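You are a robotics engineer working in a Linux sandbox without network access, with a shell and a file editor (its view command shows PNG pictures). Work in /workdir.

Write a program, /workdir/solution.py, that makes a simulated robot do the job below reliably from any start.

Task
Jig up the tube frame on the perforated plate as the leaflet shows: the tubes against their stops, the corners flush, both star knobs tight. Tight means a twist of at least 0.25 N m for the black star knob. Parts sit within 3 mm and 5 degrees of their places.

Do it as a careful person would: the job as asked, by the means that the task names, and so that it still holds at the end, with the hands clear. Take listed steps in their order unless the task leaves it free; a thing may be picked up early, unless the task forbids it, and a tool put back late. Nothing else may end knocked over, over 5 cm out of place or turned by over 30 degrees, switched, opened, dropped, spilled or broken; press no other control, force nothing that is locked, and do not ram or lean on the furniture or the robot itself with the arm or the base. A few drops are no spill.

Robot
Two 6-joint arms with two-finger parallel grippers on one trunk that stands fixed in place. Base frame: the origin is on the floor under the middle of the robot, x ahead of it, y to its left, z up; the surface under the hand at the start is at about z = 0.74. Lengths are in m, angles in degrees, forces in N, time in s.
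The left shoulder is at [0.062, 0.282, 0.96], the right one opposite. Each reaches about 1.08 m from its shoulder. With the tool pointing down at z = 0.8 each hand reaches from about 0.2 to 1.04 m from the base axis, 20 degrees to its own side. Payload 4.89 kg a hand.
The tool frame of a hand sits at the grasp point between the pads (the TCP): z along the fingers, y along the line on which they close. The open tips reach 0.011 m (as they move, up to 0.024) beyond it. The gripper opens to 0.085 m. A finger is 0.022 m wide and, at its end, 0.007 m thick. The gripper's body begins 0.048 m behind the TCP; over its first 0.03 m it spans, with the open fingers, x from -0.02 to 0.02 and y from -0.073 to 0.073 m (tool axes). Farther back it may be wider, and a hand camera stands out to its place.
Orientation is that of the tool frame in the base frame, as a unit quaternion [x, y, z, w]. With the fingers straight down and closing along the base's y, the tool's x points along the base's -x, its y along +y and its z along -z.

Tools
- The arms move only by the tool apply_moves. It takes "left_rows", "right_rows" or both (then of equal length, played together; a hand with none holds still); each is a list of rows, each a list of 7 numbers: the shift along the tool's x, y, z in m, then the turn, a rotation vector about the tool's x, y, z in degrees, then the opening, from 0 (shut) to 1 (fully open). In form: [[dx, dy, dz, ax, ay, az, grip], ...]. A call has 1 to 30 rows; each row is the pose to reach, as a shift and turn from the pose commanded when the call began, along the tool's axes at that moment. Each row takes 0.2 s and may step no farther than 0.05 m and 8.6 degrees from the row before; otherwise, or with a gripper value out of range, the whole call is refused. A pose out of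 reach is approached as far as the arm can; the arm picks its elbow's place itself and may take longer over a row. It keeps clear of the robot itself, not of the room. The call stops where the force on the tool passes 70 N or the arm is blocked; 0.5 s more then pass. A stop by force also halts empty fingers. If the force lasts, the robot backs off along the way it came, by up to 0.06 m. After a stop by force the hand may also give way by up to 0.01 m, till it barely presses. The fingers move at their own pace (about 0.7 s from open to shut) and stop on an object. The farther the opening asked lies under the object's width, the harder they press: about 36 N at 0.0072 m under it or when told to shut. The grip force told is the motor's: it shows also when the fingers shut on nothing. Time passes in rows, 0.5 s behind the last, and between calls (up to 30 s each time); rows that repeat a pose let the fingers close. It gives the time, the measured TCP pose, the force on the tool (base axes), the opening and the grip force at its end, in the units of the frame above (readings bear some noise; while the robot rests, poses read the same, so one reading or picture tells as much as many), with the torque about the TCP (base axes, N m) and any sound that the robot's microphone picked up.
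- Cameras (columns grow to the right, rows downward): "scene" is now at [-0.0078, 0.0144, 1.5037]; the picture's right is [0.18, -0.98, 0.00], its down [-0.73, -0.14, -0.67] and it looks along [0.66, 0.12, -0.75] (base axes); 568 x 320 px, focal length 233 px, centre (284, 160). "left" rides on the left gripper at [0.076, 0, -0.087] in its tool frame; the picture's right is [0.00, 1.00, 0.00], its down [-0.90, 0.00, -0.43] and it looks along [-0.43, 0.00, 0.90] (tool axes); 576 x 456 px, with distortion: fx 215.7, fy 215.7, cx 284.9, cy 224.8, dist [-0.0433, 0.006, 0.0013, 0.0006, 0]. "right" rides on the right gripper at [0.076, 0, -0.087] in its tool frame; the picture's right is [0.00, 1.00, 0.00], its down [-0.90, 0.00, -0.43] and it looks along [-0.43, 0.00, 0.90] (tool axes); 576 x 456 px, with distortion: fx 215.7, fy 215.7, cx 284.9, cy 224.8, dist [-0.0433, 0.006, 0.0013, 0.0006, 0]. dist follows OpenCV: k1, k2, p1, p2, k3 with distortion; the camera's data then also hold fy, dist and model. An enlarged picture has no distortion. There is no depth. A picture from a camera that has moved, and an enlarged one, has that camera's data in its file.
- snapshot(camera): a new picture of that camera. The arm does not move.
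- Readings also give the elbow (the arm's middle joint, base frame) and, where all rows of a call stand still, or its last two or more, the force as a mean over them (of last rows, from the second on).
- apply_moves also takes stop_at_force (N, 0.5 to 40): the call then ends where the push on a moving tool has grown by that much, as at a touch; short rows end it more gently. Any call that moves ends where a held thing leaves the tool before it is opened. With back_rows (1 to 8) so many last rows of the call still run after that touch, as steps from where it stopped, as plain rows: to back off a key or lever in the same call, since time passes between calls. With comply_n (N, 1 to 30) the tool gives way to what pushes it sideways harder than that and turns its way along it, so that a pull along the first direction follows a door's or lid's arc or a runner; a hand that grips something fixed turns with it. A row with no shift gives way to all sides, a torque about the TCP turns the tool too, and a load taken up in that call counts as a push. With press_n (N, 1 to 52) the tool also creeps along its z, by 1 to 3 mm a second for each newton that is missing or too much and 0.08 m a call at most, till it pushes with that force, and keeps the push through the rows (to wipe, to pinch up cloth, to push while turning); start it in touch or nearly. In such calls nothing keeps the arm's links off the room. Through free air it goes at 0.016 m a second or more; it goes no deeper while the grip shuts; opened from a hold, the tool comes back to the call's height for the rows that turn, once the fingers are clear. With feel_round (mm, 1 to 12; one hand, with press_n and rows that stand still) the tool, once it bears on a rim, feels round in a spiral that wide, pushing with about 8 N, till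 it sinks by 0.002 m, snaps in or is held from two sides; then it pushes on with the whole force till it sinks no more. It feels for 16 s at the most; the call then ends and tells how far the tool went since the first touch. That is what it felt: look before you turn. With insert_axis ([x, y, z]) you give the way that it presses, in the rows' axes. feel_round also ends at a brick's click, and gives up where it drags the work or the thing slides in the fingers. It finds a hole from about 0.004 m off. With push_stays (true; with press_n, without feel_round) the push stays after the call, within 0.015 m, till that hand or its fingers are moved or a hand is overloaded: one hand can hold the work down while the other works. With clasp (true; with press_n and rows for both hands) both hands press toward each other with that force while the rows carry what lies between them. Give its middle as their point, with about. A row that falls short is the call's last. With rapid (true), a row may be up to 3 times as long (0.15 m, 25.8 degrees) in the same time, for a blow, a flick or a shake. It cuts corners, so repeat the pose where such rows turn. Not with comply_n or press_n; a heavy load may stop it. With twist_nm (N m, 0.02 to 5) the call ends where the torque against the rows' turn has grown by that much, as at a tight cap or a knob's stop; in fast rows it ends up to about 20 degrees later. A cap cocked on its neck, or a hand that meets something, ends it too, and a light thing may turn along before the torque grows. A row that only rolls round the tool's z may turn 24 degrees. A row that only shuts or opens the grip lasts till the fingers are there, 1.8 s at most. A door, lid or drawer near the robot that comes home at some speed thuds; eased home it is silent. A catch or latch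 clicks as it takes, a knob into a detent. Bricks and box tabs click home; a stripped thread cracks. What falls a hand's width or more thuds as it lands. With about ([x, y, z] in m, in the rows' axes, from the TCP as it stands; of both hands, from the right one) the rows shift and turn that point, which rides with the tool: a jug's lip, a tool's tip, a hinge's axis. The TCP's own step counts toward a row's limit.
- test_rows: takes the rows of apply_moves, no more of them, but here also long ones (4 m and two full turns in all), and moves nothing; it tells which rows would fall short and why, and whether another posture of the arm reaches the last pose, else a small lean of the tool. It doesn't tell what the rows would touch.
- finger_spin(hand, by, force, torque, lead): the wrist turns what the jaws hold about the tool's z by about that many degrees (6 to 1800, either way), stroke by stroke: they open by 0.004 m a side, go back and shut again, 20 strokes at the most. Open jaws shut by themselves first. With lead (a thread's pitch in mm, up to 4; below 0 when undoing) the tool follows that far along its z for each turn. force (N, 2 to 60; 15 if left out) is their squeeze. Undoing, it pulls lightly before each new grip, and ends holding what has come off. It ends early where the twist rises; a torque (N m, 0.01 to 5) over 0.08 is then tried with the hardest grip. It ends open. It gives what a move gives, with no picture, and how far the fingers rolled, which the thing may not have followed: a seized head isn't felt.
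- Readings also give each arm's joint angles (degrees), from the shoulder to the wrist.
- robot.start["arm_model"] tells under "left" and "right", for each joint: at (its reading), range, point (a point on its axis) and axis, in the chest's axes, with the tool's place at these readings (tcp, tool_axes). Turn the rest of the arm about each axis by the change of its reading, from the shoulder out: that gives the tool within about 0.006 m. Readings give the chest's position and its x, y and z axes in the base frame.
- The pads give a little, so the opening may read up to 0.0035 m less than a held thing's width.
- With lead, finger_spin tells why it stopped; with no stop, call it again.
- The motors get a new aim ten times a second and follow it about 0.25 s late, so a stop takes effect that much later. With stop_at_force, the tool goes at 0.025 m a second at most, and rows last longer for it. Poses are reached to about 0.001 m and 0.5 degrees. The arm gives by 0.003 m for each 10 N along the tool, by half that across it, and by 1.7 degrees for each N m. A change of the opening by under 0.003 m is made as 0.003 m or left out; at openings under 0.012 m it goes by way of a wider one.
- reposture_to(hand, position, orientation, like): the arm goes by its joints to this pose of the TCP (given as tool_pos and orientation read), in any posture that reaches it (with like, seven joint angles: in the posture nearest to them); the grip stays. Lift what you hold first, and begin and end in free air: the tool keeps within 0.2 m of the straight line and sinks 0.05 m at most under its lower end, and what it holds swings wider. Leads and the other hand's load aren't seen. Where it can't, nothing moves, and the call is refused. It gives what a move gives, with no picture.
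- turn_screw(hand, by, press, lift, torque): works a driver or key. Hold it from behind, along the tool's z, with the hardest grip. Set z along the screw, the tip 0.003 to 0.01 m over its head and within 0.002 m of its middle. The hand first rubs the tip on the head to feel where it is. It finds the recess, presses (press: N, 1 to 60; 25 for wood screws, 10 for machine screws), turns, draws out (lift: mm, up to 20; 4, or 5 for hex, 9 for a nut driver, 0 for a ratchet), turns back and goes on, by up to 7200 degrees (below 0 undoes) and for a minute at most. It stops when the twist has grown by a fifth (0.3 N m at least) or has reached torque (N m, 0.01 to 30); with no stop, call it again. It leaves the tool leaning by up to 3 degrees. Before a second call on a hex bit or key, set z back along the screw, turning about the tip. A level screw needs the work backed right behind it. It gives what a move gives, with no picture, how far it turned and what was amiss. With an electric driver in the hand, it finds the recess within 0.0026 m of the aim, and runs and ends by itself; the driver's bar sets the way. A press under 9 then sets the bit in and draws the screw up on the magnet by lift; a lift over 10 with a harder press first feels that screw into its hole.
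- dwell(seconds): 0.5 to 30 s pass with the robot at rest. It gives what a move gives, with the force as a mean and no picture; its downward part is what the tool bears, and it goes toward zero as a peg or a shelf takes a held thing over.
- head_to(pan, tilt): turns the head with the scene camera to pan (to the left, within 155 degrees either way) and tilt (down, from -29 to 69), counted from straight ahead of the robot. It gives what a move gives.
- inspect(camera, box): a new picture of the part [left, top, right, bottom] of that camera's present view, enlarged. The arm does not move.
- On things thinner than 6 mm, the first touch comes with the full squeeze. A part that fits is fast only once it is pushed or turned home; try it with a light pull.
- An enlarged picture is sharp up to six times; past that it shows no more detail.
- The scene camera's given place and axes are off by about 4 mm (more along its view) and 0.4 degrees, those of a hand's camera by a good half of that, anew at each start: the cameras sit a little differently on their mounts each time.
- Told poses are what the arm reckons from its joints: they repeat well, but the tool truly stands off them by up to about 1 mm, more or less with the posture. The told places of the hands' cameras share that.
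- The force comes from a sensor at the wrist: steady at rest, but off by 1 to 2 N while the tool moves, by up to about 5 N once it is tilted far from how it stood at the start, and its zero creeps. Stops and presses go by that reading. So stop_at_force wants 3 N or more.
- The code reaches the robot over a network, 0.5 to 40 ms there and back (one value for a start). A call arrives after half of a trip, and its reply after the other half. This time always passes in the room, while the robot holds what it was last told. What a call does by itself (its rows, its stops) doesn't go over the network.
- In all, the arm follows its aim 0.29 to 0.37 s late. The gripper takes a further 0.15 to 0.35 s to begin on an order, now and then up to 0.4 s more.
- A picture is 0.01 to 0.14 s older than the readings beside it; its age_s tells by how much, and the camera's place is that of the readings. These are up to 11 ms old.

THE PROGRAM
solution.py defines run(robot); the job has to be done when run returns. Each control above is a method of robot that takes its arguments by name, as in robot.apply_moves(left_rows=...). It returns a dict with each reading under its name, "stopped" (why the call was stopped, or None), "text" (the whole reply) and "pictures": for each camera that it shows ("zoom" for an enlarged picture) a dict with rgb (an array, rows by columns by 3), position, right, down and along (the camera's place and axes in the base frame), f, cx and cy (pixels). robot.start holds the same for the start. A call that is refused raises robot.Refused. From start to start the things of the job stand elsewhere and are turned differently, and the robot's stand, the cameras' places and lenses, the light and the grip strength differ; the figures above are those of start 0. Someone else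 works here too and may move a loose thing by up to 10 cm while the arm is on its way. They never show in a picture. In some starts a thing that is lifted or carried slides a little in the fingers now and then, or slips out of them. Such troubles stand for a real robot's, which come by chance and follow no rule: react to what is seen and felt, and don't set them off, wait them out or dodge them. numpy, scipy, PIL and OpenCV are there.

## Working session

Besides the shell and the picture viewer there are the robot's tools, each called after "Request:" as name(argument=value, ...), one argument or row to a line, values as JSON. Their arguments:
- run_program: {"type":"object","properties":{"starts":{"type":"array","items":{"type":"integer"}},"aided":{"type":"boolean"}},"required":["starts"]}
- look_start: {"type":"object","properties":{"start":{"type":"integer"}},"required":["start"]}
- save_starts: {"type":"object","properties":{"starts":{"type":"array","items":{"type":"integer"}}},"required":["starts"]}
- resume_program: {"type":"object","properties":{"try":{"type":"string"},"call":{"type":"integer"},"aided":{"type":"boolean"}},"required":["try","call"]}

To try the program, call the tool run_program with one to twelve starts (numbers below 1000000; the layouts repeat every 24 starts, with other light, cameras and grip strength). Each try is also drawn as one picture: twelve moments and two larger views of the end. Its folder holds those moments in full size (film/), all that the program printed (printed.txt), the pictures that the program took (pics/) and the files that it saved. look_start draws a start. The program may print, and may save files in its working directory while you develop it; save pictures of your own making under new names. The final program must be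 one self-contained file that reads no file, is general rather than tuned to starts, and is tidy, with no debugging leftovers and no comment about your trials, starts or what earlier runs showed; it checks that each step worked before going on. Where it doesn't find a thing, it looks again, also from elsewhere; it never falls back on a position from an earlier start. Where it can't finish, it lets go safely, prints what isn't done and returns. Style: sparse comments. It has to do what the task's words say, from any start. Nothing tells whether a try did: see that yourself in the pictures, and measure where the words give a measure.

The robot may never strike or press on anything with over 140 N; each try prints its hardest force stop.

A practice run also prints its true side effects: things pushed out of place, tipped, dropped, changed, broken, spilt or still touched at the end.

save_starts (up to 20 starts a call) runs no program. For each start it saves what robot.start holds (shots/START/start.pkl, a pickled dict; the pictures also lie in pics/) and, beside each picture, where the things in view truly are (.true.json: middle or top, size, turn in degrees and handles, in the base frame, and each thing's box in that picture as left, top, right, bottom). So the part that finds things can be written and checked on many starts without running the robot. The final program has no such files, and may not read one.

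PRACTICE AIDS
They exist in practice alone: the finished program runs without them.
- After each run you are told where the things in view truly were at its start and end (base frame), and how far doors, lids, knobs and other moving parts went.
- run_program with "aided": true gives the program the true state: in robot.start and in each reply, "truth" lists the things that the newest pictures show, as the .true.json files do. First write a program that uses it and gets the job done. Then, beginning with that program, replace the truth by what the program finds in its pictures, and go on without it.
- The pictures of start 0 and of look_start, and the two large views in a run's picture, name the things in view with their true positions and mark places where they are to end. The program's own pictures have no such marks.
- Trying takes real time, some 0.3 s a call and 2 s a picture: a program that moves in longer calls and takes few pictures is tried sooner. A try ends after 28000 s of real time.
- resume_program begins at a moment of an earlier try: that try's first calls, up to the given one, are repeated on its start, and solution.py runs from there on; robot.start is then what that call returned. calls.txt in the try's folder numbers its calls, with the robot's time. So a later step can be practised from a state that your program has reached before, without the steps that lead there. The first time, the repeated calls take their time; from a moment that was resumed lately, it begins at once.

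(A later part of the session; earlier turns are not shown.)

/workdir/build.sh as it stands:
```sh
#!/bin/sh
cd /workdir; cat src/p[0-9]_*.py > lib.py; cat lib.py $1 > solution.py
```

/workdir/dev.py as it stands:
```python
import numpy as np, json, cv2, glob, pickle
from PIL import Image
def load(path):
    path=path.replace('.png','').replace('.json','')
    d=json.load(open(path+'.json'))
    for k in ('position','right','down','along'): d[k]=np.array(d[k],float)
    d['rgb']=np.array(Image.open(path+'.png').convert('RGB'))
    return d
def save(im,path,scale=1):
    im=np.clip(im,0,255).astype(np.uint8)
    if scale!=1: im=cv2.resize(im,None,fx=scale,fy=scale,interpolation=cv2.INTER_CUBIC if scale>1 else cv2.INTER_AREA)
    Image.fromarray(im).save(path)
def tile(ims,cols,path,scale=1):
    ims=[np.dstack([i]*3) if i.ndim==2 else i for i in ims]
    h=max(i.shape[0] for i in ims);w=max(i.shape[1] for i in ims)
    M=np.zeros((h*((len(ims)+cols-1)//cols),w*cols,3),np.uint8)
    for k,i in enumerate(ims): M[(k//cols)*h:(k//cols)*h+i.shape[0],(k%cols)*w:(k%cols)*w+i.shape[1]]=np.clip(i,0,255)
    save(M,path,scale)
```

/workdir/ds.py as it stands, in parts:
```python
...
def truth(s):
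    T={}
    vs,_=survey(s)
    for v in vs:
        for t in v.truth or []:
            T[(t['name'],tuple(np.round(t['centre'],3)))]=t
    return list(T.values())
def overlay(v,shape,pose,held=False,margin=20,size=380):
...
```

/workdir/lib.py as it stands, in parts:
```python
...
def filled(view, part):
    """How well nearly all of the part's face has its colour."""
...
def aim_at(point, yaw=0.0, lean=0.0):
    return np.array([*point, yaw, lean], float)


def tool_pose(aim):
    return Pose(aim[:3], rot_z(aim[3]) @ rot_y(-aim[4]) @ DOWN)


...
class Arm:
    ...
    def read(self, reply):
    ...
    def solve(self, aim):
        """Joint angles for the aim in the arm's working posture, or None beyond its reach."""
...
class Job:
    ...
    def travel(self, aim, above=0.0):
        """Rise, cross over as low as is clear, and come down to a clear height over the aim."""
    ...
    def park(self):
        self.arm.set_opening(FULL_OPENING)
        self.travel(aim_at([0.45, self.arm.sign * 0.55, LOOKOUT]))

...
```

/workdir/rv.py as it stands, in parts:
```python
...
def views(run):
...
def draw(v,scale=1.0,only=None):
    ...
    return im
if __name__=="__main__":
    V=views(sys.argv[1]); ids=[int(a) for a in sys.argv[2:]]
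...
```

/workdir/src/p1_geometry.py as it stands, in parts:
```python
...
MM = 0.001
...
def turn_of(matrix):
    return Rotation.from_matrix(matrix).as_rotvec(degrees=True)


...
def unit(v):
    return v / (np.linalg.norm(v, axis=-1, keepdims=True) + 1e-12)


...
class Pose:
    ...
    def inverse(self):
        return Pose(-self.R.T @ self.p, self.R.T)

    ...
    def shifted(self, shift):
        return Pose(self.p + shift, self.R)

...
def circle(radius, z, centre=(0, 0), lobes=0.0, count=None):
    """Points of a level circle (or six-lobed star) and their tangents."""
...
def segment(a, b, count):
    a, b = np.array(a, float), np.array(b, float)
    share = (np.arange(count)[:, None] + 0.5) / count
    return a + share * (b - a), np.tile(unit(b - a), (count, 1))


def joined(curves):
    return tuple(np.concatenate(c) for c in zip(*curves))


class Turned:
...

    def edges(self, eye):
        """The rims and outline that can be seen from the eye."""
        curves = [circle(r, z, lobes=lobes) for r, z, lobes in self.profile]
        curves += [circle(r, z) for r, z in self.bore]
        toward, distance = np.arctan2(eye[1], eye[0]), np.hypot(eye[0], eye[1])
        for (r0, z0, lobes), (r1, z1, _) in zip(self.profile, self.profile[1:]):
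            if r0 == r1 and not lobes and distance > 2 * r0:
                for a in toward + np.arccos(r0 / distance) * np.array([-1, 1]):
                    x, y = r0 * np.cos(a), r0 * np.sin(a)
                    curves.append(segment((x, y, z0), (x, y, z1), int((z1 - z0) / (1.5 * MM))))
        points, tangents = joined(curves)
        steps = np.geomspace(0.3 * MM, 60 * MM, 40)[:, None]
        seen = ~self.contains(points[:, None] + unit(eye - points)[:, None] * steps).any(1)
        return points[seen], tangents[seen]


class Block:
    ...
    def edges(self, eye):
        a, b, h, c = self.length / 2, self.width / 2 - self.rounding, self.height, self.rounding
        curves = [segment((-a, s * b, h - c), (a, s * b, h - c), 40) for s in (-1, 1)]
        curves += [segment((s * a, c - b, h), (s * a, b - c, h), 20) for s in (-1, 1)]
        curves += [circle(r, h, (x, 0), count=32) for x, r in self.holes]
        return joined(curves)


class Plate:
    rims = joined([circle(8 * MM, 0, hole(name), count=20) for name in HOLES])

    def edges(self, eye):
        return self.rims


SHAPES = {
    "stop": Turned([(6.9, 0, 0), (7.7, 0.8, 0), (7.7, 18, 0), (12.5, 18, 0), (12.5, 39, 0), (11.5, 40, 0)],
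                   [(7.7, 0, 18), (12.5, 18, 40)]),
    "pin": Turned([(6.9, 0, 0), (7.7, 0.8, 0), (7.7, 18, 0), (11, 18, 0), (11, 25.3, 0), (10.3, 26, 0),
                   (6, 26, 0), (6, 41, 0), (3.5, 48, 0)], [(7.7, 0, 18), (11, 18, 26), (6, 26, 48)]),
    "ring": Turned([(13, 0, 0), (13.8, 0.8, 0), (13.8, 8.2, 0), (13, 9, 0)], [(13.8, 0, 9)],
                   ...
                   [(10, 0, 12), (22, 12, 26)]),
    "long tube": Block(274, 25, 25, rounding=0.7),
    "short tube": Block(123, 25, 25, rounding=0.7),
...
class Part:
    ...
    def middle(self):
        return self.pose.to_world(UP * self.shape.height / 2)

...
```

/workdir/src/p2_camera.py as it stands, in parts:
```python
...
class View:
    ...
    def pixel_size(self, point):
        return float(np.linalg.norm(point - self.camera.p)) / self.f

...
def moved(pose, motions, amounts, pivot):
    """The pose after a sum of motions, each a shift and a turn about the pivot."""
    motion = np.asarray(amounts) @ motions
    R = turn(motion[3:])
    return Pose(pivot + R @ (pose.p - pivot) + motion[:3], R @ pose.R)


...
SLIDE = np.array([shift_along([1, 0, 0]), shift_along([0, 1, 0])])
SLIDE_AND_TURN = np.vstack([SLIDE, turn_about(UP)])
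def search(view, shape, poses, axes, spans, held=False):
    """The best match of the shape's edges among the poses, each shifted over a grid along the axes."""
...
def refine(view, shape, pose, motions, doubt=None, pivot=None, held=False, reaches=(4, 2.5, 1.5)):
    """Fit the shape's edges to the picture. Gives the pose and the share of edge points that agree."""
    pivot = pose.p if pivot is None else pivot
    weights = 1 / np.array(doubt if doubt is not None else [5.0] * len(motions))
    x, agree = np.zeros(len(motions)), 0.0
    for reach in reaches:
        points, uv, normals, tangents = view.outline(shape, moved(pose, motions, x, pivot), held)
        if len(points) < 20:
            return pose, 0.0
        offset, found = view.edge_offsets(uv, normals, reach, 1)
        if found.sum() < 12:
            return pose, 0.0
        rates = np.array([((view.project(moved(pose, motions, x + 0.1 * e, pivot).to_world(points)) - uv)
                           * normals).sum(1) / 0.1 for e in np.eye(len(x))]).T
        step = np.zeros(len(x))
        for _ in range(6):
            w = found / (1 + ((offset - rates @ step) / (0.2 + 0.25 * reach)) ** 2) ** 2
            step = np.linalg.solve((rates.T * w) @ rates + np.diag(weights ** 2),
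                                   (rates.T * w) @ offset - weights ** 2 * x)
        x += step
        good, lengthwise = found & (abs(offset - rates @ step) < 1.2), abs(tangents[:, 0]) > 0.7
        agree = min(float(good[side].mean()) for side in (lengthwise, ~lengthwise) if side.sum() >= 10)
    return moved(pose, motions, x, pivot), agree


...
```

View /workdir/v/a.png

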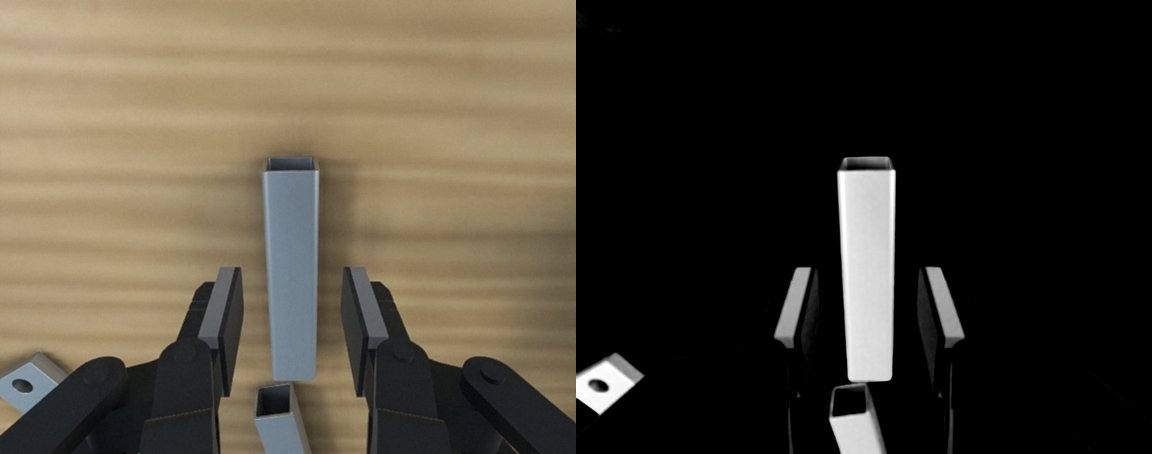

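```bash
cd /workdir && cat > t7.py <<'EOF'
from rv import *
ims=[]
for run,i in (('017_start4',33),('017_start4',44),('017_start5',28),('017_start5',42)):
    ims.append(draw(views(run)[i]))
tile(ims,2,'v/a.png')
EOF
python t7.py; grep -n "look #3[0-3]" -B6 -A8 runs/017_start4/log.txt | cut -c1-220 | head -60
```

```text
211-  t167.5 r n11 {'stop_at_force': 8} aim [0.6948 0.099  0.8107] [29.7  0.1] w24.3 F[ 0.4 -0.4 -0.5] T[0.05 0.   0.  ] stopped in row 11 (right hand): the force on the tool changed by as much as was asked; the commande
212- -> insert True
213-  t168.8 r n1  aim [0.6948 0.099  0.8107] [29.7  0.1] w35.7 F[-0.1 -0.3 -0.5] T[ 0.04 -0.01 -0.01]  
214-check <stop [0.6959 0.0984 0.784 ] yaw-0.4 t0 m0.00>
215-  t170.0 r n3  aim [0.6947 0.0988 0.8604] [29.7 -0. ] w35.7 F[-0.1 -0.5 -1. ] T[ 0.08  0.   -0.02]  
216-  t171.2 r n3  aim [0.6947 0.0988 0.8603] [29.7 -0. ] w35.7 F[ 0.2 -0.7 -1. ] T[ 0.1   0.04 -0.02]  
217:  look #30
218-as_seen #30 <stop [0.6959 0.0984 0.784 ] yaw-0.4 t0 m0.00>
219- -> as_seen <stop [0.6952 0.0985 0.784 ] yaw-0.4 t0 m0.00>
220-   confirmed <stop [0.6949 0.0985 0.784 ] yaw-0.4 t0 m0.62> d [-0.28 -0.08  0.  ]
221- -> check True
222- -> install <stop [0.6959 0.0984 0.784 ] yaw-0.4 t0 m0.00>
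223-install stop <[ 0.1   -0.1   -0.018] [0. 0. 0.]>
224-  t173.5 r n6  aim [0.6947 0.0983 1.0507] [29.7  0.4] w85.1 F[ 0.2 -0.3 -1.4] T[ 0.04  0.04 -0.02]  
225-  t177.8 r n18  aim [ 0.4502 -0.5502  1.0523] [ 0.1 -0.3] w85.1 F[ 0.6  0.  -0.2] T[ 0.01  0.1  -0.01]  
226-take [left <stop [0.3966 0.2105 0.7525] yaw-177.4 t90 m0.34> pick[   0.3876    0.2101    0.7671 -177.4103    0.    ] place[0.4543 0.4991 0.7671 0.     0.    ] open0.035 c1.9]
227-  t182.8 l n22  aim [0.3905 0.2248 0.8366] [-169.9   -0.2] w35.3 F[ 0.  -0.1  0.5] T[0.02 0.01 0.01]  
228-  t184.2 l n4  aim [0.3882 0.2097 0.8274] [-177.1    0.2] w35.3 F[0.1 0.7 0.2] T[-0.08  0.03  0.  ]  
229-look_at <stop [0.3966 0.2105 0.7525] yaw-177.4 t90 m0.34>
230:  look #31
231-   confirmed <stop [0.3964 0.2111 0.7525] yaw-177.9 t90 m0.54> d [-0.22  0.59  0.  ]
232- -> look_at [0. 0. 0.]
233-  t185.8 l n4  aim [0.3869 0.2113 0.7993] [-178.1   -0.1] w35.3 F[-0.5 -0.3  0.3] T[ 0.05 -0.07  0.01]  
234-  t188.6 l n11 {'stop_at_force': 6} aim [0.3869 0.2105 0.7675] [-178.2   -0.1] w35.3 F[-0.3 -0.1  0.8] T[ 0.02 -0.04  0.01]  
235-  t189.8 l n1  aim [0.3869 0.2105 0.7675] [-177.6   -0.1] w24.3 F[-0.1  0.1  1.1] T[ 0.01 -0.02  0.01]  
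236- -> take [left <stop [0.3964 0.2111 0.7525] yaw-177.9 t90 m0.34> pick[   0.3874    0.2107    0.7671 -177.9075    0.    ] place[0.4543 0.4991 0.7671 0.     0.    ] open0.035 c1.5]
237-set_down [0.4543 0.4991 0.7671 0.     0.    ] <stop [0.4453 0.4991 0.7525] yaw0.0 t90 m0.00>
238-  t190.9 l n2  aim [0.3873 0.2108 0.7945] [-177.6   -0.1] w24.3 F[ 0.1  0.  -1. ] T[ 0.02  0.02 -0.01]  
239-  t195.9 l n22  aim [0.4533 0.4861 0.7942] [-7.9 -0.4] w24.3 F[ 0.1 -0.4 -1.2] T[0.06 0.   0.  ]  
240-  t196.9 l n2  aim [0.4541 0.4991 0.7949] [-0.2  0.1] w24.3 F[-0.5 -0.4 -1.1] T[ 0.06 -0.07  0.01]  
241-  t198.3 l n4  aim [0.4542 0.4992 0.7802] [0.2 0.2] w24.3 F[ 0.4 -0.3 -1. ] T[0.06 0.05 0.  ]  
242:  look #32
243-   held stop d [-1.43 -0.39  4.07] turn [ 0.  -1.9  0. ]
244-  t200.2 l n7 {'stop_at_force': 5} aim [0.4542 0.4985 0.7686] [-0.2 -2.1] w24.3 F[ 1.4 -0.5  1.1] T[0.07 0.12 0.01] stopped in row 6 (left hand): the force on the tool changed by as much as was asked; the commanded p
245-  t201.4 l n1  aim [0.4541 0.4984 0.7686] [-0.2 -2.1] w35.3 F[ 0.7 -0.7 -0.1] T[0.11 0.09 0.01]  
246-take [left <stop [0.4453 0.4991 0.7525] yaw0.0 t90 m0.00> pick[  0.4666   0.4991   0.7671 180.      40.    ] place[  0.4595   0.5228   0.7813  14.6437 -50.    ] open0.035 c2.0]
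247-  t202.8 l n3  aim [0.4539 0.499  0.8269] [-0.3 -2.1] w35.3 F[-0.2 -0.4 -0.4] T[ 0.07 -0.03 -0.03]  
248-  t207.8 l n22  aim [0.465  0.4992 0.8275] [165.3  36.9] w35.3 F[-1.  -0.1 -1.2] T[ 0.08 -0.01 -0.03]  
249-  t209.4 l n5  aim [0.4669 0.4995 0.8271] [180.   39.8] w35.3 F[-0.5  0.1 -0.7] T[ 0.02 -0.01  0.  ]  
250-look_at <stop [0.4453 0.4991 0.7525] yaw0.0 t90 m0.00>
251:  look #33
252-   confirmed None d None
253- ! look_at Surprise('the stop is no longer there')
254- ! take Surprise('the stop is no longer there')
255-empty_hand
256-survey
257-  t211.4 l n6  aim [0.4667 0.4979 1.0495] [179.8  39.6] w85.1 F[-0.2 -0.4 -1.4] T[ 0.06  0.09 -0.07]  
258-  t216.4 l n22  aim [0.5864 0.0596 1.0498] [15.1  3.2] w85.1 F[ 0.1 -0.3  0.1] T[0.05 0.02 0.  ]  
259-  t218.0 l n5  aim [0.5951 0.0189 1.0503] [ 0.2 -0.1] w85.1 F[-0.2  0.2  0.3] T[-0.03 -0.03 -0.01]  
```

View /workdir/v/a.png

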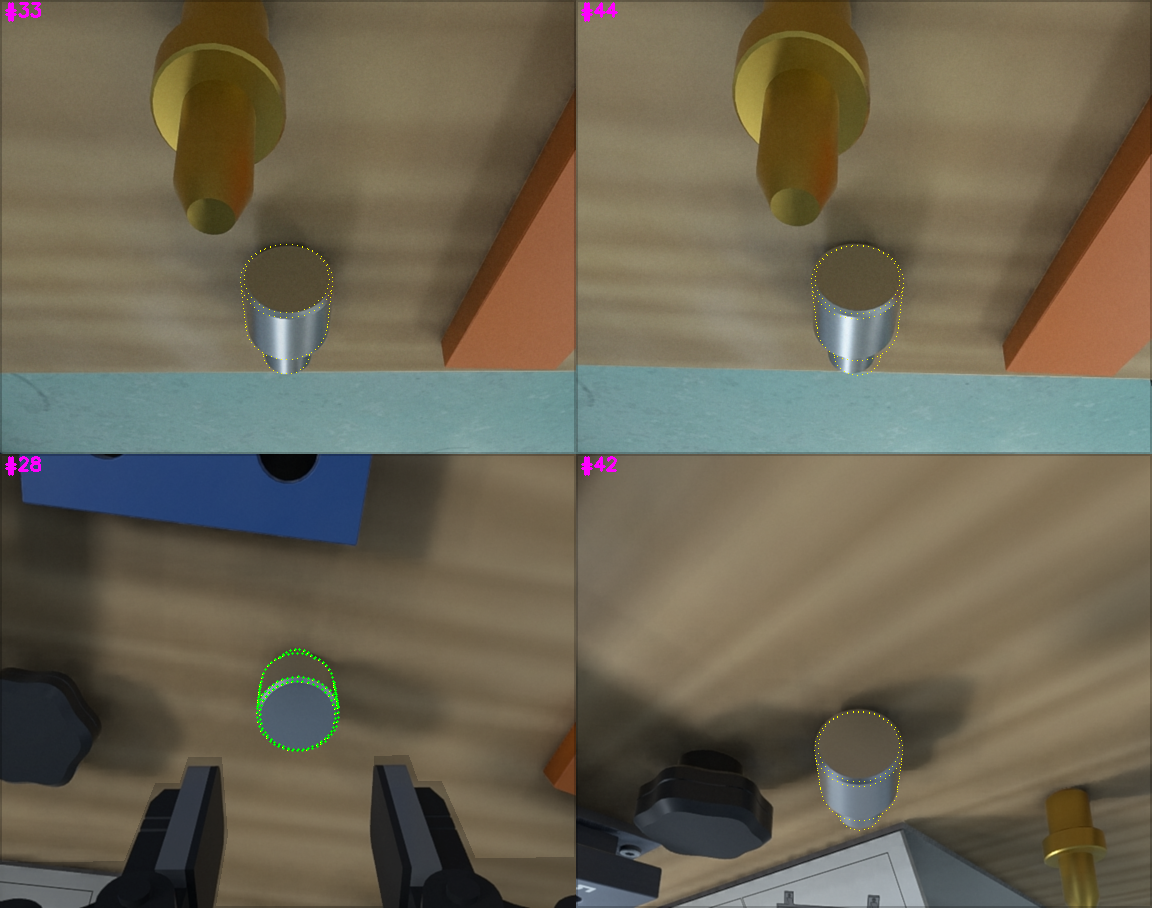

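```bash
cd /workdir && python - <<'EOF'
from ds import *
seen=set()
for t in truth(0):
    if t['name'] not in seen:
        seen.add(t['name']); print({k:v for k,v in t.items() if k not in('box',)})
EOF
cat > t7.py <<'EOF'
from rv import *
ims=[]
for run,i in (('017_start0',47),('017_start0',44),('017_start0',16),('017_start0',17),('017_start0',18),('017_start0',35),('017_start0',36),('017_start0',37),('017_start4',31)):
    v=views(run)[i]
    n=[n for n in v.notes if n['what'] in('confirm','held')][0]
    p=Pose(*(n['pose'] or n['before'])); held=n['what']=='held'
    if held:p=v.tool@p
    ims.append(overlay(v,SHAPES[n['part']],p,held,margin=10,size=420))
tile(ims,3,'v/a.png')
EOF
python t7.py
```

```text
{'name': 'silver stop', 'centre': [0.57, 0.38, 0.766], 'size': [0.025, 0.025, 0.04], 'yaw': -90.0, 'tilt': 0, 'foot_top_z': [0.746, 0.786]}
{'name': 'brass locating pin', 'centre': [0.514, 0.358, 0.764], 'size': [0.022, 0.022, 0.048], 'yaw': 111.0, 'tilt': 0, 'foot_top_z': [0.74, 0.788]}
{'name': 'long square tube', 'centre': [0.673, -0.115, 0.752], 'size': [0.274, 0.025, 0.025], 'yaw': -11.0, 'tilt': 0, 'foot_top_z': [0.74, 0.765]}
{'name': 'short square tube', 'centre': [0.628, -0.279, 0.752], 'size': [0.123, 0.025, 0.025], 'yaw': -1.0, 'tilt': 0, 'foot_top_z': [0.74, 0.765]}
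{'name': 'orange clamp bar', 'centre': [0.592, 0.493, 0.746], 'size': [0.04, 0.16, 0.012], 'yaw': 140.0, 'tilt': 0, 'foot_top_z': [0.74, 0.752]}
{'name': 'thrust ring', 'centre': [0.534, 0.612, 0.744], 'size': [0.027, 0.027, 0.009], 'yaw': -15.0, 'tilt': 0, 'foot_top_z': [0.74, 0.749]}
{'name': 'drilled cross plate', 'centre': [0.75, -0.427, 0.745], 'size': [0.04, 0.123, 0.01], 'yaw': 121.0, 'tilt': 0, 'foot_top_z': [0.74, 0.75]}
```

View /workdir/v/a.png

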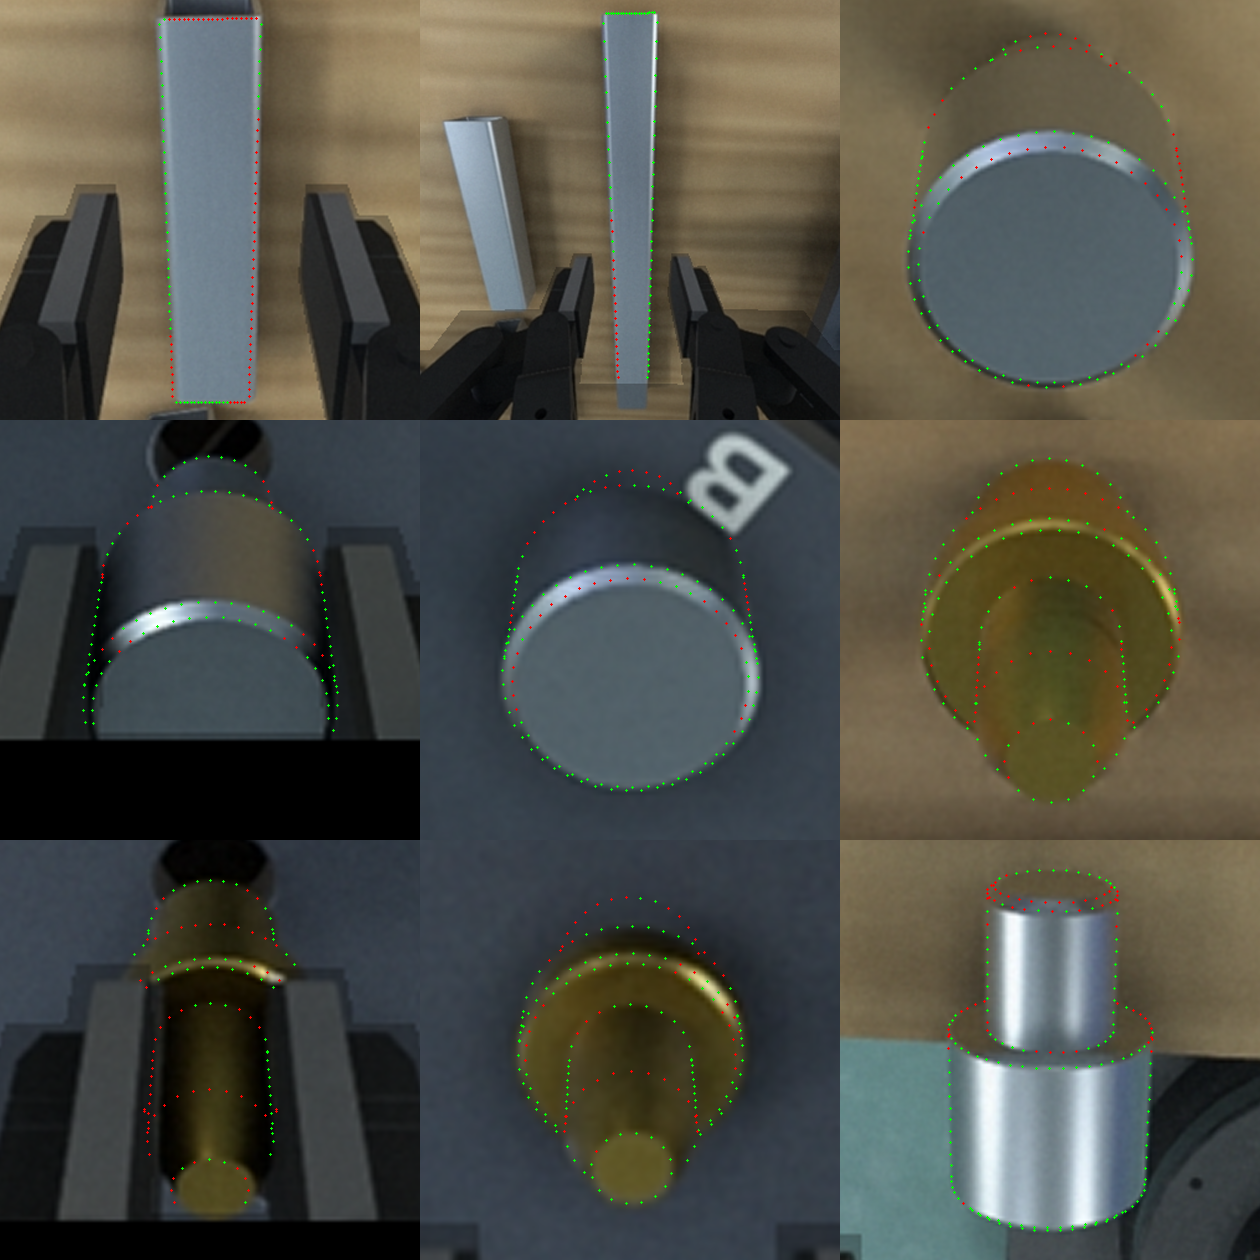

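```bash
cd /workdir && cat > x_probe.py <<'EOF'

def run(robot):
    job=Job(robot)
    job.park()
    arm=job.arms[1]
    first=True
    for ang in (-35,-40,-44,-48,-52,-56):
        for d in (0.5,0.6,0.7,0.8,0.9):
            p=arm.points[0][:2]+d*np.array([np.cos(np.radians(ang)),np.sin(np.radians(ang))])
            yaw=ang+10
            zs=[0.77,0.85,0.9,0.95,1.0,1.05]
            aims=[aim_at([0.62,0.2,0.77],0)]+[aim_at([*p,z],yaw) for z in zs]
            rows=[]
            for a in aims:
                s=arm.tool.inverse()@tool_pose(a); rows.append([float(v) for v in np.r_[s.p,turn_of(s.R)]]+[1.0])
            r=robot.test_rows(left_rows=rows)
            j=arm.solve(aims[-1])
            print(ang,d,None if j is None else j.round(0),'|',r['text'][:420].replace('\n',' '))
            if first: print({k:v for k,v in r.items() if k!='text'}); first=False
EOF
sh build.sh x_probe.py
```

```text
(no output)
```

Request:
run_program(
  starts=[0],
)

```text
start 0: the program ran to its end; ended at 3 s after 31 calls; force stops 0; side effects: none; picture: runs/018_start0/film.png
truly, at the start (base frame, m): silver stop middle [0.57, 0.38, 0.766], turned -90.0 degrees; silver stop middle [0.529, 0.18, 0.76], turned -149.0 degrees; silver stop middle [0.62, 0.38, 0.766], turned -90.0 degrees; silver stop middle [0.62, 0.33, 0.766], turned -90.0 degrees; silver stop middle [0.67, 0.38, 0.766], turned -90.0 degrees; silver stop middle [0.67, 0.33, 0.766], turned -90.0 degrees; brass locating pin middle [0.514, 0.358, 0.764], turned 111.0 degrees; long square tube middle [0.673, -0.115, 0.752], turned -11.0 degrees; short square tube middle [0.628, -0.279, 0.752], turned -1.0 degrees; orange clamp bar middle [0.592, 0.493, 0.746], turned 140.0 degrees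; thrust ring middle [0.534, 0.612, 0.744], turned -15.0 degrees; long square tube middle [0.66, -0.196, 0.752], turned 0.0 degrees; short square tube middle [0.781, -0.283, 0.752], turned 10.0 degrees; orange clamp bar middle [0.719, 0.529, 0.746], turned -8.0 degrees; thrust ring middle [0.779, 0.406, 0.744], turned 159.0 degrees; drilled cross plate middle [0.75, -0.427, 0.745], turned 121.0 degrees
truly, at the end (base frame, m): silver stop middle [0.57, 0.38, 0.766], turned -90.0 degrees; silver stop middle [0.529, 0.18, 0.76], turned -149.0 degrees; silver stop middle [0.62, 0.38, 0.766], turned -90.0 degrees; silver stop middle [0.62, 0.33, 0.766], turned -90.0 degrees; silver stop middle [0.67, 0.38, 0.766], turned -90.0 degrees; silver stop middle [0.67, 0.33, 0.766], turned -90.0 degrees; brass locating pin middle [0.85, 0.524, 0.764], turned 12.0 degrees; brass locating pin middle [0.514, 0.358, 0.764], turned 111.0 degrees; long square tube middle [0.673, -0.115, 0.752], turned -11.0 degrees; short square tube middle [0.628, -0.279, 0.752], turned -1.0 degrees; orange clamp bar middle [0.592, 0.493, 0.746], turned 140.0 degrees; thrust ring middle [0.534, 0.612, 0.744], turned -15.0 degrees; long square tube middle [0.66, -0.196, 0.752], turned 0.0 degrees; short square tube middle [0.781, -0.283, 0.752], turned 10.0 degrees; orange clamp bar middle [0.719, 0.529, 0.746], turned -8.0 degrees; thrust ring middle [0.779, 0.406, 0.744], turned 159.0 degrees
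7.  14.  88. 102.  90.  -3.] | every row is in reach
-40 0.7 [29. 28. 69. 97. 90. -1.] | every row is in reach
-40 0.8 [30. 44. 41. 86. 90.  0.] | every row is in reach
-40 0.9 None | left hand would fall short: row 5, 6, 7 (row 5: joint 3 at its end (1 is at the shoulder); short by 0.011 m and 0.0 degrees; no clear posture reaches the last pose from here; it does with the tool turned by [-15.0, -26.0, 0.0] degrees about the base axes)
-44 0.5 [ 28.   0. 104. 104.  90.  -6.] | every row is in reach
-44 0.6 [ 31.  14.  88. 102.  90.  -3.] | every row is in reach
-44 0.7 [33. 28. 69. 97. 90. -1.] | every row is in reach
-44 0.8 [34. 44. 41. 86. 90.  0.] | every row is in reach
-44 0.9 None | left hand would fall short: row 5, 6, 7 (row 5: joint 3 at its end (1 is at the shoulder); short by 0.011 m and 0.0 degrees; no clear posture reaches the last pose from here; it does with the tool turned by [-17.0, -25.0, 0.0] degrees about the base axes)
-48 0.5 [ 32.   0. 104. 104.  90.  -6.] | every row is in reach
-48 0.6 [ 35.  14.  88. 102.  90.  -3.] | every row is in reach
-48 0.7 [37. 28. 69. 97. 90. -1.] | every row is in reach
-48 0.8 [38. 44. 41. 86. 90.  0.] | every row is in reach
-48 0.9 None | left hand would fall short: row 5, 6, 7 (row 5: joint 3 at its end (1 is at the shoulder); short by 0.011 m and 0.0 degrees; no clear posture reaches the last pose from here; it does with the tool turned by [-18.0, -24.0, 0.0] degrees about the base axes)
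-52 0.5 [ 36.   0. 104. 104.  90.  -6.] | every row is in reach
-52 0.6 [ 39.  14.  88. 102.  90.  -3.] | every row is in reach
-52 0.7 [41. 28. 69. 97. 90. -1.] | every row is in reach
-52 0.8 [42. 44. 41. 86. 90.  0.] | every row is in reach
-52 0.9 None | left hand would fall short: row 5, 6, 7 (row 5: joint 3 at its end (1 is at the shoulder); short by 0.011 m and 0.0 degrees; no clear posture reaches the last pose from here; it does with the tool turned by [-20.0, -22.0, 0.0] degrees about the base axes)
-56 0.5 [ 40.   0. 104. 104.  90.  -6.] | every row is in reach
-56 0.6 [ 43.  14.  88. 102.  90.  -3.] | every row is in reach
-56 0.7 [45. 28. 69. 97. 90. -1.] | every row is in reach
-56 0.8 [46. 44. 41. 86. 90.  0.] | every row is in reach
-56 0.9 None | left hand would fall short: row 5, 6, 7 (row 5: joint 3 at its end (1 is at the shoulder); short by 0.011 m and 0.0 degrees; no clear posture reaches the last pose from here; it does with the tool turned by [-22.0, -21.0, 0.0] degrees about the base axes)
```

```bash
cd /workdir && tail -8 runs/017_start0/calls.txt | cut -c1-600; head -c 2500 runs/018_start0/printed.txt; ls runs/017_start0/film | tail -5
```

```text
208 347.2 s apply_moves
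209 348.4 s apply_moves
210 348.4 s inspect
211 349.9 s apply_moves
212 350.8 s apply_moves
213 351.7 s apply_moves
214 352.6 s apply_moves
215 353.4 s apply_moves
-35 0.5 [ 19.   0. 104. 104.  90.  -6.] | every row is in reach
{'stopped': None, 'every row is in reach': '', 'pictures': {}}
-35 0.6 [ 22.  14.  88. 102.  90.  -3.] | every row is in reach
-35 0.7 [24. 28. 69. 97. 90. -1.] | every row is in reach
-35 0.8 [25. 44. 41. 86. 90.  0.] | every row is in reach
-35 0.9 None | left hand would fall short: row 5, 6, 7 (row 5: joint 3 at its end (1 is at the shoulder); short by 0.011 m and 0.0 degrees; no clear posture reaches the last pose from here; it does with the tool turned by [-13.0, -27.0, 0.0] degrees about the base axes)
-40 0.5 [ 24.   0. 104. 104.  90.  -6.] | every row is in reach
-40 0.6 [ 27.  14.  88. 102.  90.  -3.] | every row is in reach
-40 0.7 [29. 28. 69. 97. 90. -1.] | every row is in reach
-40 0.8 [30. 44. 41. 86. 90.  0.] | every row is in reach
-40 0.9 None | left hand would fall short: row 5, 6, 7 (row 5: joint 3 at its end (1 is at the shoulder); short by 0.011 m and 0.0 degrees; no clear posture reaches the last pose from here; it does with the tool turned by [-15.0, -26.0, 0.0] degrees about the base axes)
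-44 0.5 [ 28.   0. 104. 104.  90.  -6.] | every row is in reach
-44 0.6 [ 31.  14.  88. 102.  90.  -3.] | every row is in reach
-44 0.7 [33. 28. 69. 97. 90. -1.] | every row is in reach
-44 0.8 [34. 44. 41. 86. 90.  0.] | every row is in reach
-44 0.9 None | left hand would fall short: row 5, 6, 7 (row 5: joint 3 at its end (1 is at the shoulder); short by 0.011 m and 0.0 degrees; no clear posture reaches the last pose from here; it does with the tool turned by [-17.0, -25.0, 0.0] degrees about the base axes)
-48 0.5 [ 32.   0. 104. 104.  90.  -6.] | every row is in reach
-48 0.6 [ 35.  14.  88. 102.  90.  -3.] | every row is in reach
-48 0.7 [37. 28. 69. 97. 90. -1.] | every row is in reach
-48 0.8 [38. 44. 41. 86. 90.  0.] | every row is in reach
-48 0.9 None | left hand would fall short: row 5, 6, 7 (row 5: joint 3 at its end (1 is at the shoulder); short by 0.011 m and 0.0 degrees; no clear posture reaches the last pose from here; it does with the tool turned by [-18.0, -24.0, 0.0] degrees about the base axes)
-52 0.5 [ 36.   0. 104. 104.  90.  -6.] | every row is in reach
-52 0.6 [ 39.  14.  88. 102.  90.  -3.] | every row is in reach
-52 0.7 [41. 28. 69. 97. 90. -1.] | every row is in reach
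-52 0.8 [42. 44. 41. 86. 90.  0.] | every row is in reach
-52 0.9 None | left hand would fall short: row 5, 6, 7 (row 5: joint 3 at its end (1 is at the shoulder); short by 0.011 m and 0.0 de07_163s.png
08_195s.png
09_258s.png
10_302s.png
11_353s.png
```

```bash
cd /workdir && cat > x_probe.py <<'EOF'

def run(robot):
    job=Job(robot)
    arm=job.arms[1]
    for park in ([0.45,-0.55,1.05,0,0],[0.35,-0.62,1.05,-30,0],[0.25,-0.68,1.05,-45,0]):
        job.travel(np.array(park,float))
        print('park',park,job.arm.joints,job.arm.reply['right_elbow'])
        for x in (0.45,0.6,0.75):
            line=''
            for y in (-0.15,-0.2,-0.25,-0.3,-0.35,-0.4):
                aims=[aim_at([0.62,0.2,0.77],0)]+[aim_at([x,y,z],-1) for z in (0.77,0.9,1.05)]
                rows=[]
                for a in aims:
                    s=arm.tool.inverse()@tool_pose(a); rows.append([float(v) for v in np.r_[s.p,turn_of(s.R)]]+[1.0])
                r=robot.test_rows(left_rows=rows)
                line+=f" {y}:"+('ok' if 'every' in r['text'] else r['text'][28:90])
            print(x,line)
        robot.snapshot(camera='right')
    robot.head_to(pan=-70,tilt=30); robot.snapshot(camera='scene')
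    robot.head_to(pan=70,tilt=30); robot.snapshot(camera='scene')
EOF
sh build.sh x_probe.py
```

```text
(no output)
```

Request:
run_program(
  starts=[0],
)

```text
start 0: the program ran to its end; ended at 12 s after 64 calls; force stops 0; side effects: none; picture: runs/019_start0/film.png
truly, at the start (base frame, m): silver stop middle [0.57, 0.38, 0.766], turned -90.0 degrees; silver stop middle [0.529, 0.18, 0.76], turned -149.0 degrees; silver stop middle [0.62, 0.38, 0.766], turned -90.0 degrees; silver stop middle [0.62, 0.33, 0.766], turned -90.0 degrees; silver stop middle [0.67, 0.38, 0.766], turned -90.0 degrees; silver stop middle [0.67, 0.33, 0.766], turned -90.0 degrees; brass locating pin middle [0.514, 0.358, 0.764], turned 111.0 degrees; long square tube middle [0.673, -0.115, 0.752], turned -11.0 degrees; short square tube middle [0.628, -0.279, 0.752], turned -1.0 degrees; orange clamp bar middle [0.592, 0.493, 0.746], turned 140.0 degrees; thrust ring middle [0.534, 0.612, 0.744], turned -15.0 degrees; long square tube middle [0.66, -0.196, 0.752], turned 0.0 degrees; short square tube middle [0.781, -0.283, 0.752], turned 10.0 degrees; orange clamp bar middle [0.719, 0.529, 0.746], turned -8.0 degrees; thrust ring middle [0.779, 0.406, 0.744], turned 159.0 degrees; drilled cross plate middle [0.75, -0.427, 0.745], turned 121.0 degrees
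truly, at the end (base frame, m): silver stop middle [0.57, 0.38, 0.766], turned -90.0 degrees; silver stop middle [0.529, 0.18, 0.76], turned -149.0 degrees; silver stop middle [0.62, 0.38, 0.766], turned -90.0 degrees; silver stop middle [0.62, 0.33, 0.766], turned -90.0 degrees; silver stop middle [0.67, 0.38, 0.766], turned -90.0 degrees; silver stop middle [0.67, 0.33, 0.766], turned -90.0 degrees; brass locating pin middle [0.85, 0.524, 0.764], turned 12.0 degrees; brass locating pin middle [0.514, 0.358, 0.764], turned 111.0 degrees; long square tube middle [0.673, -0.115, 0.752], turned -11.0 degrees; short square tube middle [0.628, -0.279, 0.752], turned -1.0 degrees; orange clamp bar middle [0.592, 0.493, 0.746], turned 140.0 degrees; thrust ring middle [0.534, 0.612, 0.744], turned -15.0 degrees; long square tube middle [0.66, -0.196, 0.752], turned 0.0 degrees; short square tube middle [0.781, -0.283, 0.752], turned 10.0 degrees; orange clamp bar middle [0.719, 0.529, 0.746], turned -8.0 degrees; thrust ring middle [0.779, 0.406, 0.744], turned 159.0 degrees
.15:ok -0.2:ok -0.25:ok -0.3:row 4 (row 4: joint 3 at its end (1 is at the shoulder); short -0.35:row 2, 3, 4 (row 2: joint 3 at its end (1 is at the shoulder); -0.4:row 2, 3, 4 (row 2: joint 3 at its end (1 is at the shoulder);
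0.75  -0.15:row 4 (row 4: joint 3 at its end (1 is at the shoulder); short -0.2:row 3, 4 (row 3: joint 3 at its end (1 is at the shoulder); sh -0.25:row 2, 3, 4 (row 2: joint 3 at its end (1 is at the shoulder); -0.3:row 2, 3, 4 (row 2: joint 3 at its end (1 is at the shoulder); -0.35:row 2, 3, 4 (row 2: joint 3 at its end (1 is at the shoulder); -0.4:row 2, 3, 4 (row 2: joint 3 at its end (1 is at the shoulder);
park [0.35, -0.62, 1.05, -30, 0] [-57.  -22.4 121.3  99.   90.  -27. ] [-0.0219, -0.2809, 1.3529]
0.45  -0.15:ok -0.2:ok -0.25:ok -0.3:ok -0.35:row 4 (row 4: joint 3 at its end (1 is at the shoulder); short -0.4:row 4 (row 4: joint 3 at its end (1 is at the shoulder); short
0.6  -0.15:ok -0.2:ok -0.25:ok -0.3:row 4 (row 4: joint 3 at its end (1 is at the shoulder); short -0.35:row 2, 3, 4 (row 2: joint 3 at its end (1 is at the shoulder); -0.4:row 2, 3, 4 (row 2: joint 3 at its end (1 is at the shoulder);
0.75  -0.15:row 4 (row 4: joint 3 at its end (1 is at the shoulder); short -0.2:row 3, 4 (row 3: joint 3 at its end (1 is at the shoulder); sh -0.25:row 2, 3, 4 (row 2: joint 3 at its end (1 is at the shoulder); -0.3:row 2, 3, 4 (row 2: joint 3 at its end (1 is at the shoulder); -0.35:row 2, 3, 4 (row 2: joint 3 at its end (1 is at the shoulder); -0.4:row 2, 3, 4 (row 2: joint 3 at its end (1 is at the shoulder);
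park [0.25, -0.68, 1.05, -45, 0] [-78.3 -27.7 124.2  96.6  90.1 -33.4] [0.0271, -0.225, 1.3361]
0.45  -0.15:ok -0.2:ok -0.25:ok -0.3:ok -0.35:row 4 (row 4: joint 3 at its end (1 is at the shoulder); short -0.4:row 4 (row 4: joint 3 at its end (1 is at the shoulder); short
0.6  -0.15:ok -0.2:ok -0.25:ok -0.3:row 4 (row 4: joint 3 at its end (1 is at the shoulder); short -0.35:row 2, 3, 4 (row 2: joint 3 at its end (1 is at the shoulder); -0.4:row 2, 3, 4 (row 2: joint 3 at its end (1 is at the shoulder);
0.75  -0.15:row 4 (row 4: joint 3 at its end (1 is at the shoulder); short -0.2:row 3, 4 (row 3: joint 3 at its end (1 is at the shoulder); sh -0.25:row 2, 3, 4 (row 2: joint 3 at its end (1 is at the shoulder); -0.3:row 2, 3, 4 (row 2: joint 3 at its end (1 is at the shoulder); -0.35:row 2, 3, 4 (row 2: joint 3 at its end (1 is at the shoulder); -0.4:row 2, 3, 4 (row 2: joint 3 at its end (1 is at the shoulder);
```

```bash
cd /workdir && python - <<'EOF'
import re
p='src/p1_geometry.py'; s=open(p).read()
old=s[s.index("    def edges(self, eye):\n        a, b, h, c = self.length / 2"):s.index("class Plate:")]
new='''    def edges(self, eye):
        a, b, h, r = self.length / 2, self.width / 2 - self.rounding, self.height, self.rounding
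        curves = [segment((s * a, -b, h), (s * a, b, h), 20) for s in (-1, 1)]
        for s in (-1, 1):
            ray = unit(np.array([b - s * eye[1], eye[2] - h + r]))
            y, z = r * (ray[::-1] if ray[0] > -0.1 else np.full(2, 0.7))
            curves.append(segment((-a, s * (b + y), h - r + z), (a, s * (b + y), h - r + z), 40))
        return joined(curves + [circle(radius, h, (x, 0), count=32) for x, radius in self.holes])


'''
s=s.replace(old,new).replace("rounding=0.7","rounding=2")
open(p,'w').write(s)
p='src/p2_camera.py'; s=open(p).read()
s=s.replace('''    x, agree = np.zeros(len(motions)), 0.0
''','''    x, agree = np.zeros(len(motions)), 0.0
    tolerance = np.clip(0.6 * MM / view.pixel_size(pose.p), 1.2, 2)
''').replace("(abs(offset - rates @ step) < 1.2)","(abs(offset - rates @ step) < tolerance)")
open(p,'w').write(s)
EOF
sh build.sh; cat > t8.py <<'EOF'
from rv import *
import collections
def fit(v,part,span=6*MM):
    shape=part.shape; pivot=part.middle
    if part.tilt == 90 or isinstance(shape, Block):
        motions, yaws = SLIDE_AND_TURN, np.array([-1, 0, 1]) * min(span / shape.radius * 20, 6)
    elif part.kind=='knob': motions, yaws = SLIDE_AND_TURN, np.arange(0, 60, 10)
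    else: motions,yaws=SLIDE,[0]
    poses = [moved(part.pose, SLIDE_AND_TURN, [0, 0, yaw], pivot) for yaw in yaws]
    sc, pose = search(v, shape, poses, np.eye(3)[:2], (span, span))
    pose, agree = refine(v, shape, pose, motions, pivot=pivot, reaches=(3, 2, 1.5))
    p=replace(part,pose=pose)
    return sc,agree,filled(v,p)
if __name__=="__main__":
  R=collections.defaultdict(list); rng=np.random.default_rng(0)
  for run in sys.argv[1:]:
    for v in views(run):
        for n in v.notes:
            if n['what']=='confirm' and v.tool.p[2]<0.96:
                part=Part(n['part'],Pose(*n['before']))
                key=(part.kind,part.tilt,'jig' if part.middle[2]>0.78 else 'loose')
                R[key+('true',)].append(fit(v,part))
                for k in range(2):
                    a=rng.uniform(0,6.3); d=rng.uniform(.015,.04)
                    R[key+('false',)].append(fit(v,replace(part,pose=part.pose.shifted([d*np.cos(a),d*np.sin(a),0]))))
  for k in sorted(R):
    a=np.array(R[k]); print(k,len(a),' '.join(f"{nm} {np.percentile(a[:,i],[0,10,50,90,100]).round(2)}" for i,nm in enumerate(('sc','agree','fill'))))
EOF
python t8.py 017_start0 017_start4 017_start5
```

```text
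('long tube', 0, 'jig', 'false') 4 sc [0.12 0.18 0.33 0.41 0.45] agree [0.   0.   0.   0.32 0.45] fill [0.   0.   0.   0.3  0.43]
('long tube', 0, 'jig', 'true') 2 sc [0.79 0.79 0.81 0.82 0.82] agree [0.7  0.71 0.78 0.85 0.87] fill [0.84 0.84 0.84 0.84 0.84]
('long tube', 0, 'loose', 'false') 4 sc [0.14 0.19 0.41 0.65 0.71] agree [0.17 0.24 0.51 0.81 0.9 ] fill [0.   0.   0.   0.57 0.82]
('long tube', 0, 'loose', 'true') 2 sc [0.75 0.75 0.76 0.77 0.78] agree [0.88 0.89 0.93 0.98 0.99] fill [0.84 0.85 0.91 0.97 0.98]
('pin', 0, 'jig', 'false') 4 sc [0.11 0.11 0.11 0.15 0.16] agree [0.09 0.1  0.14 0.16 0.16] fill [0.   0.   0.   0.01 0.02]
('pin', 0, 'jig', 'true') 2 sc [0.54 0.54 0.54 0.55 0.55] agree [0.61 0.61 0.62 0.62 0.62] fill [0.88 0.88 0.89 0.91 0.91]
('pin', 0, 'loose', 'false') 4 sc [0.06 0.06 0.08 0.17 0.21] agree [0.   0.   0.   0.05 0.08] fill [0. 0. 0. 0. 0.]
('pin', 0, 'loose', 'true') 2 sc [0.5  0.5  0.51 0.52 0.52] agree [0.68 0.69 0.72 0.76 0.77] fill [1. 1. 1. 1. 1.]
('short tube', 0, 'loose', 'false') 2 sc [0.31 0.32 0.37 0.42 0.43] agree [0.   0.04 0.21 0.38 0.42] fill [0. 0. 0. 0. 0.]
('short tube', 0, 'loose', 'true') 1 sc [0.74 0.74 0.74 0.74 0.74] agree [0.55 0.55 0.55 0.55 0.55] fill [0.82 0.82 0.82 0.82 0.82]
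('stop', 0, 'jig', 'false') 32 sc [0.06 0.07 0.13 0.2  0.24] agree [0.   0.   0.05 0.12 0.18] fill [0.   0.   0.42 0.71 0.91]
('stop', 0, 'jig', 'true') 16 sc [0.61 0.63 0.66 0.68 0.72] agree [0.55 0.57 0.62 0.66 0.7 ] fill [0.68 0.87 1.   1.   1.  ]
('stop', 0, 'loose', 'false') 34 sc [0.06 0.08 0.13 0.16 0.2 ] agree [0.   0.   0.05 0.14 0.19] fill [0. 0. 0. 0. 0.]
('stop', 0, 'loose', 'true') 17 sc [0.54 0.57 0.65 0.67 0.69] agree [0.65 0.68 0.75 0.83 0.86] fill [0.78 0.83 1.   1.   1.  ]
('stop', 90, 'loose', 'false') 22 sc [0.07 0.12 0.15 0.21 0.22] agree [0.   0.06 0.11 0.15 0.23] fill [0. 0. 0. 0. 0.]
('stop', 90, 'loose', 'true') 11 sc [0.4  0.41 0.55 0.61 0.61] agree [0.58 0.68 0.76 0.8  0.82] fill [0.   0.   0.   0.   0.89]
```

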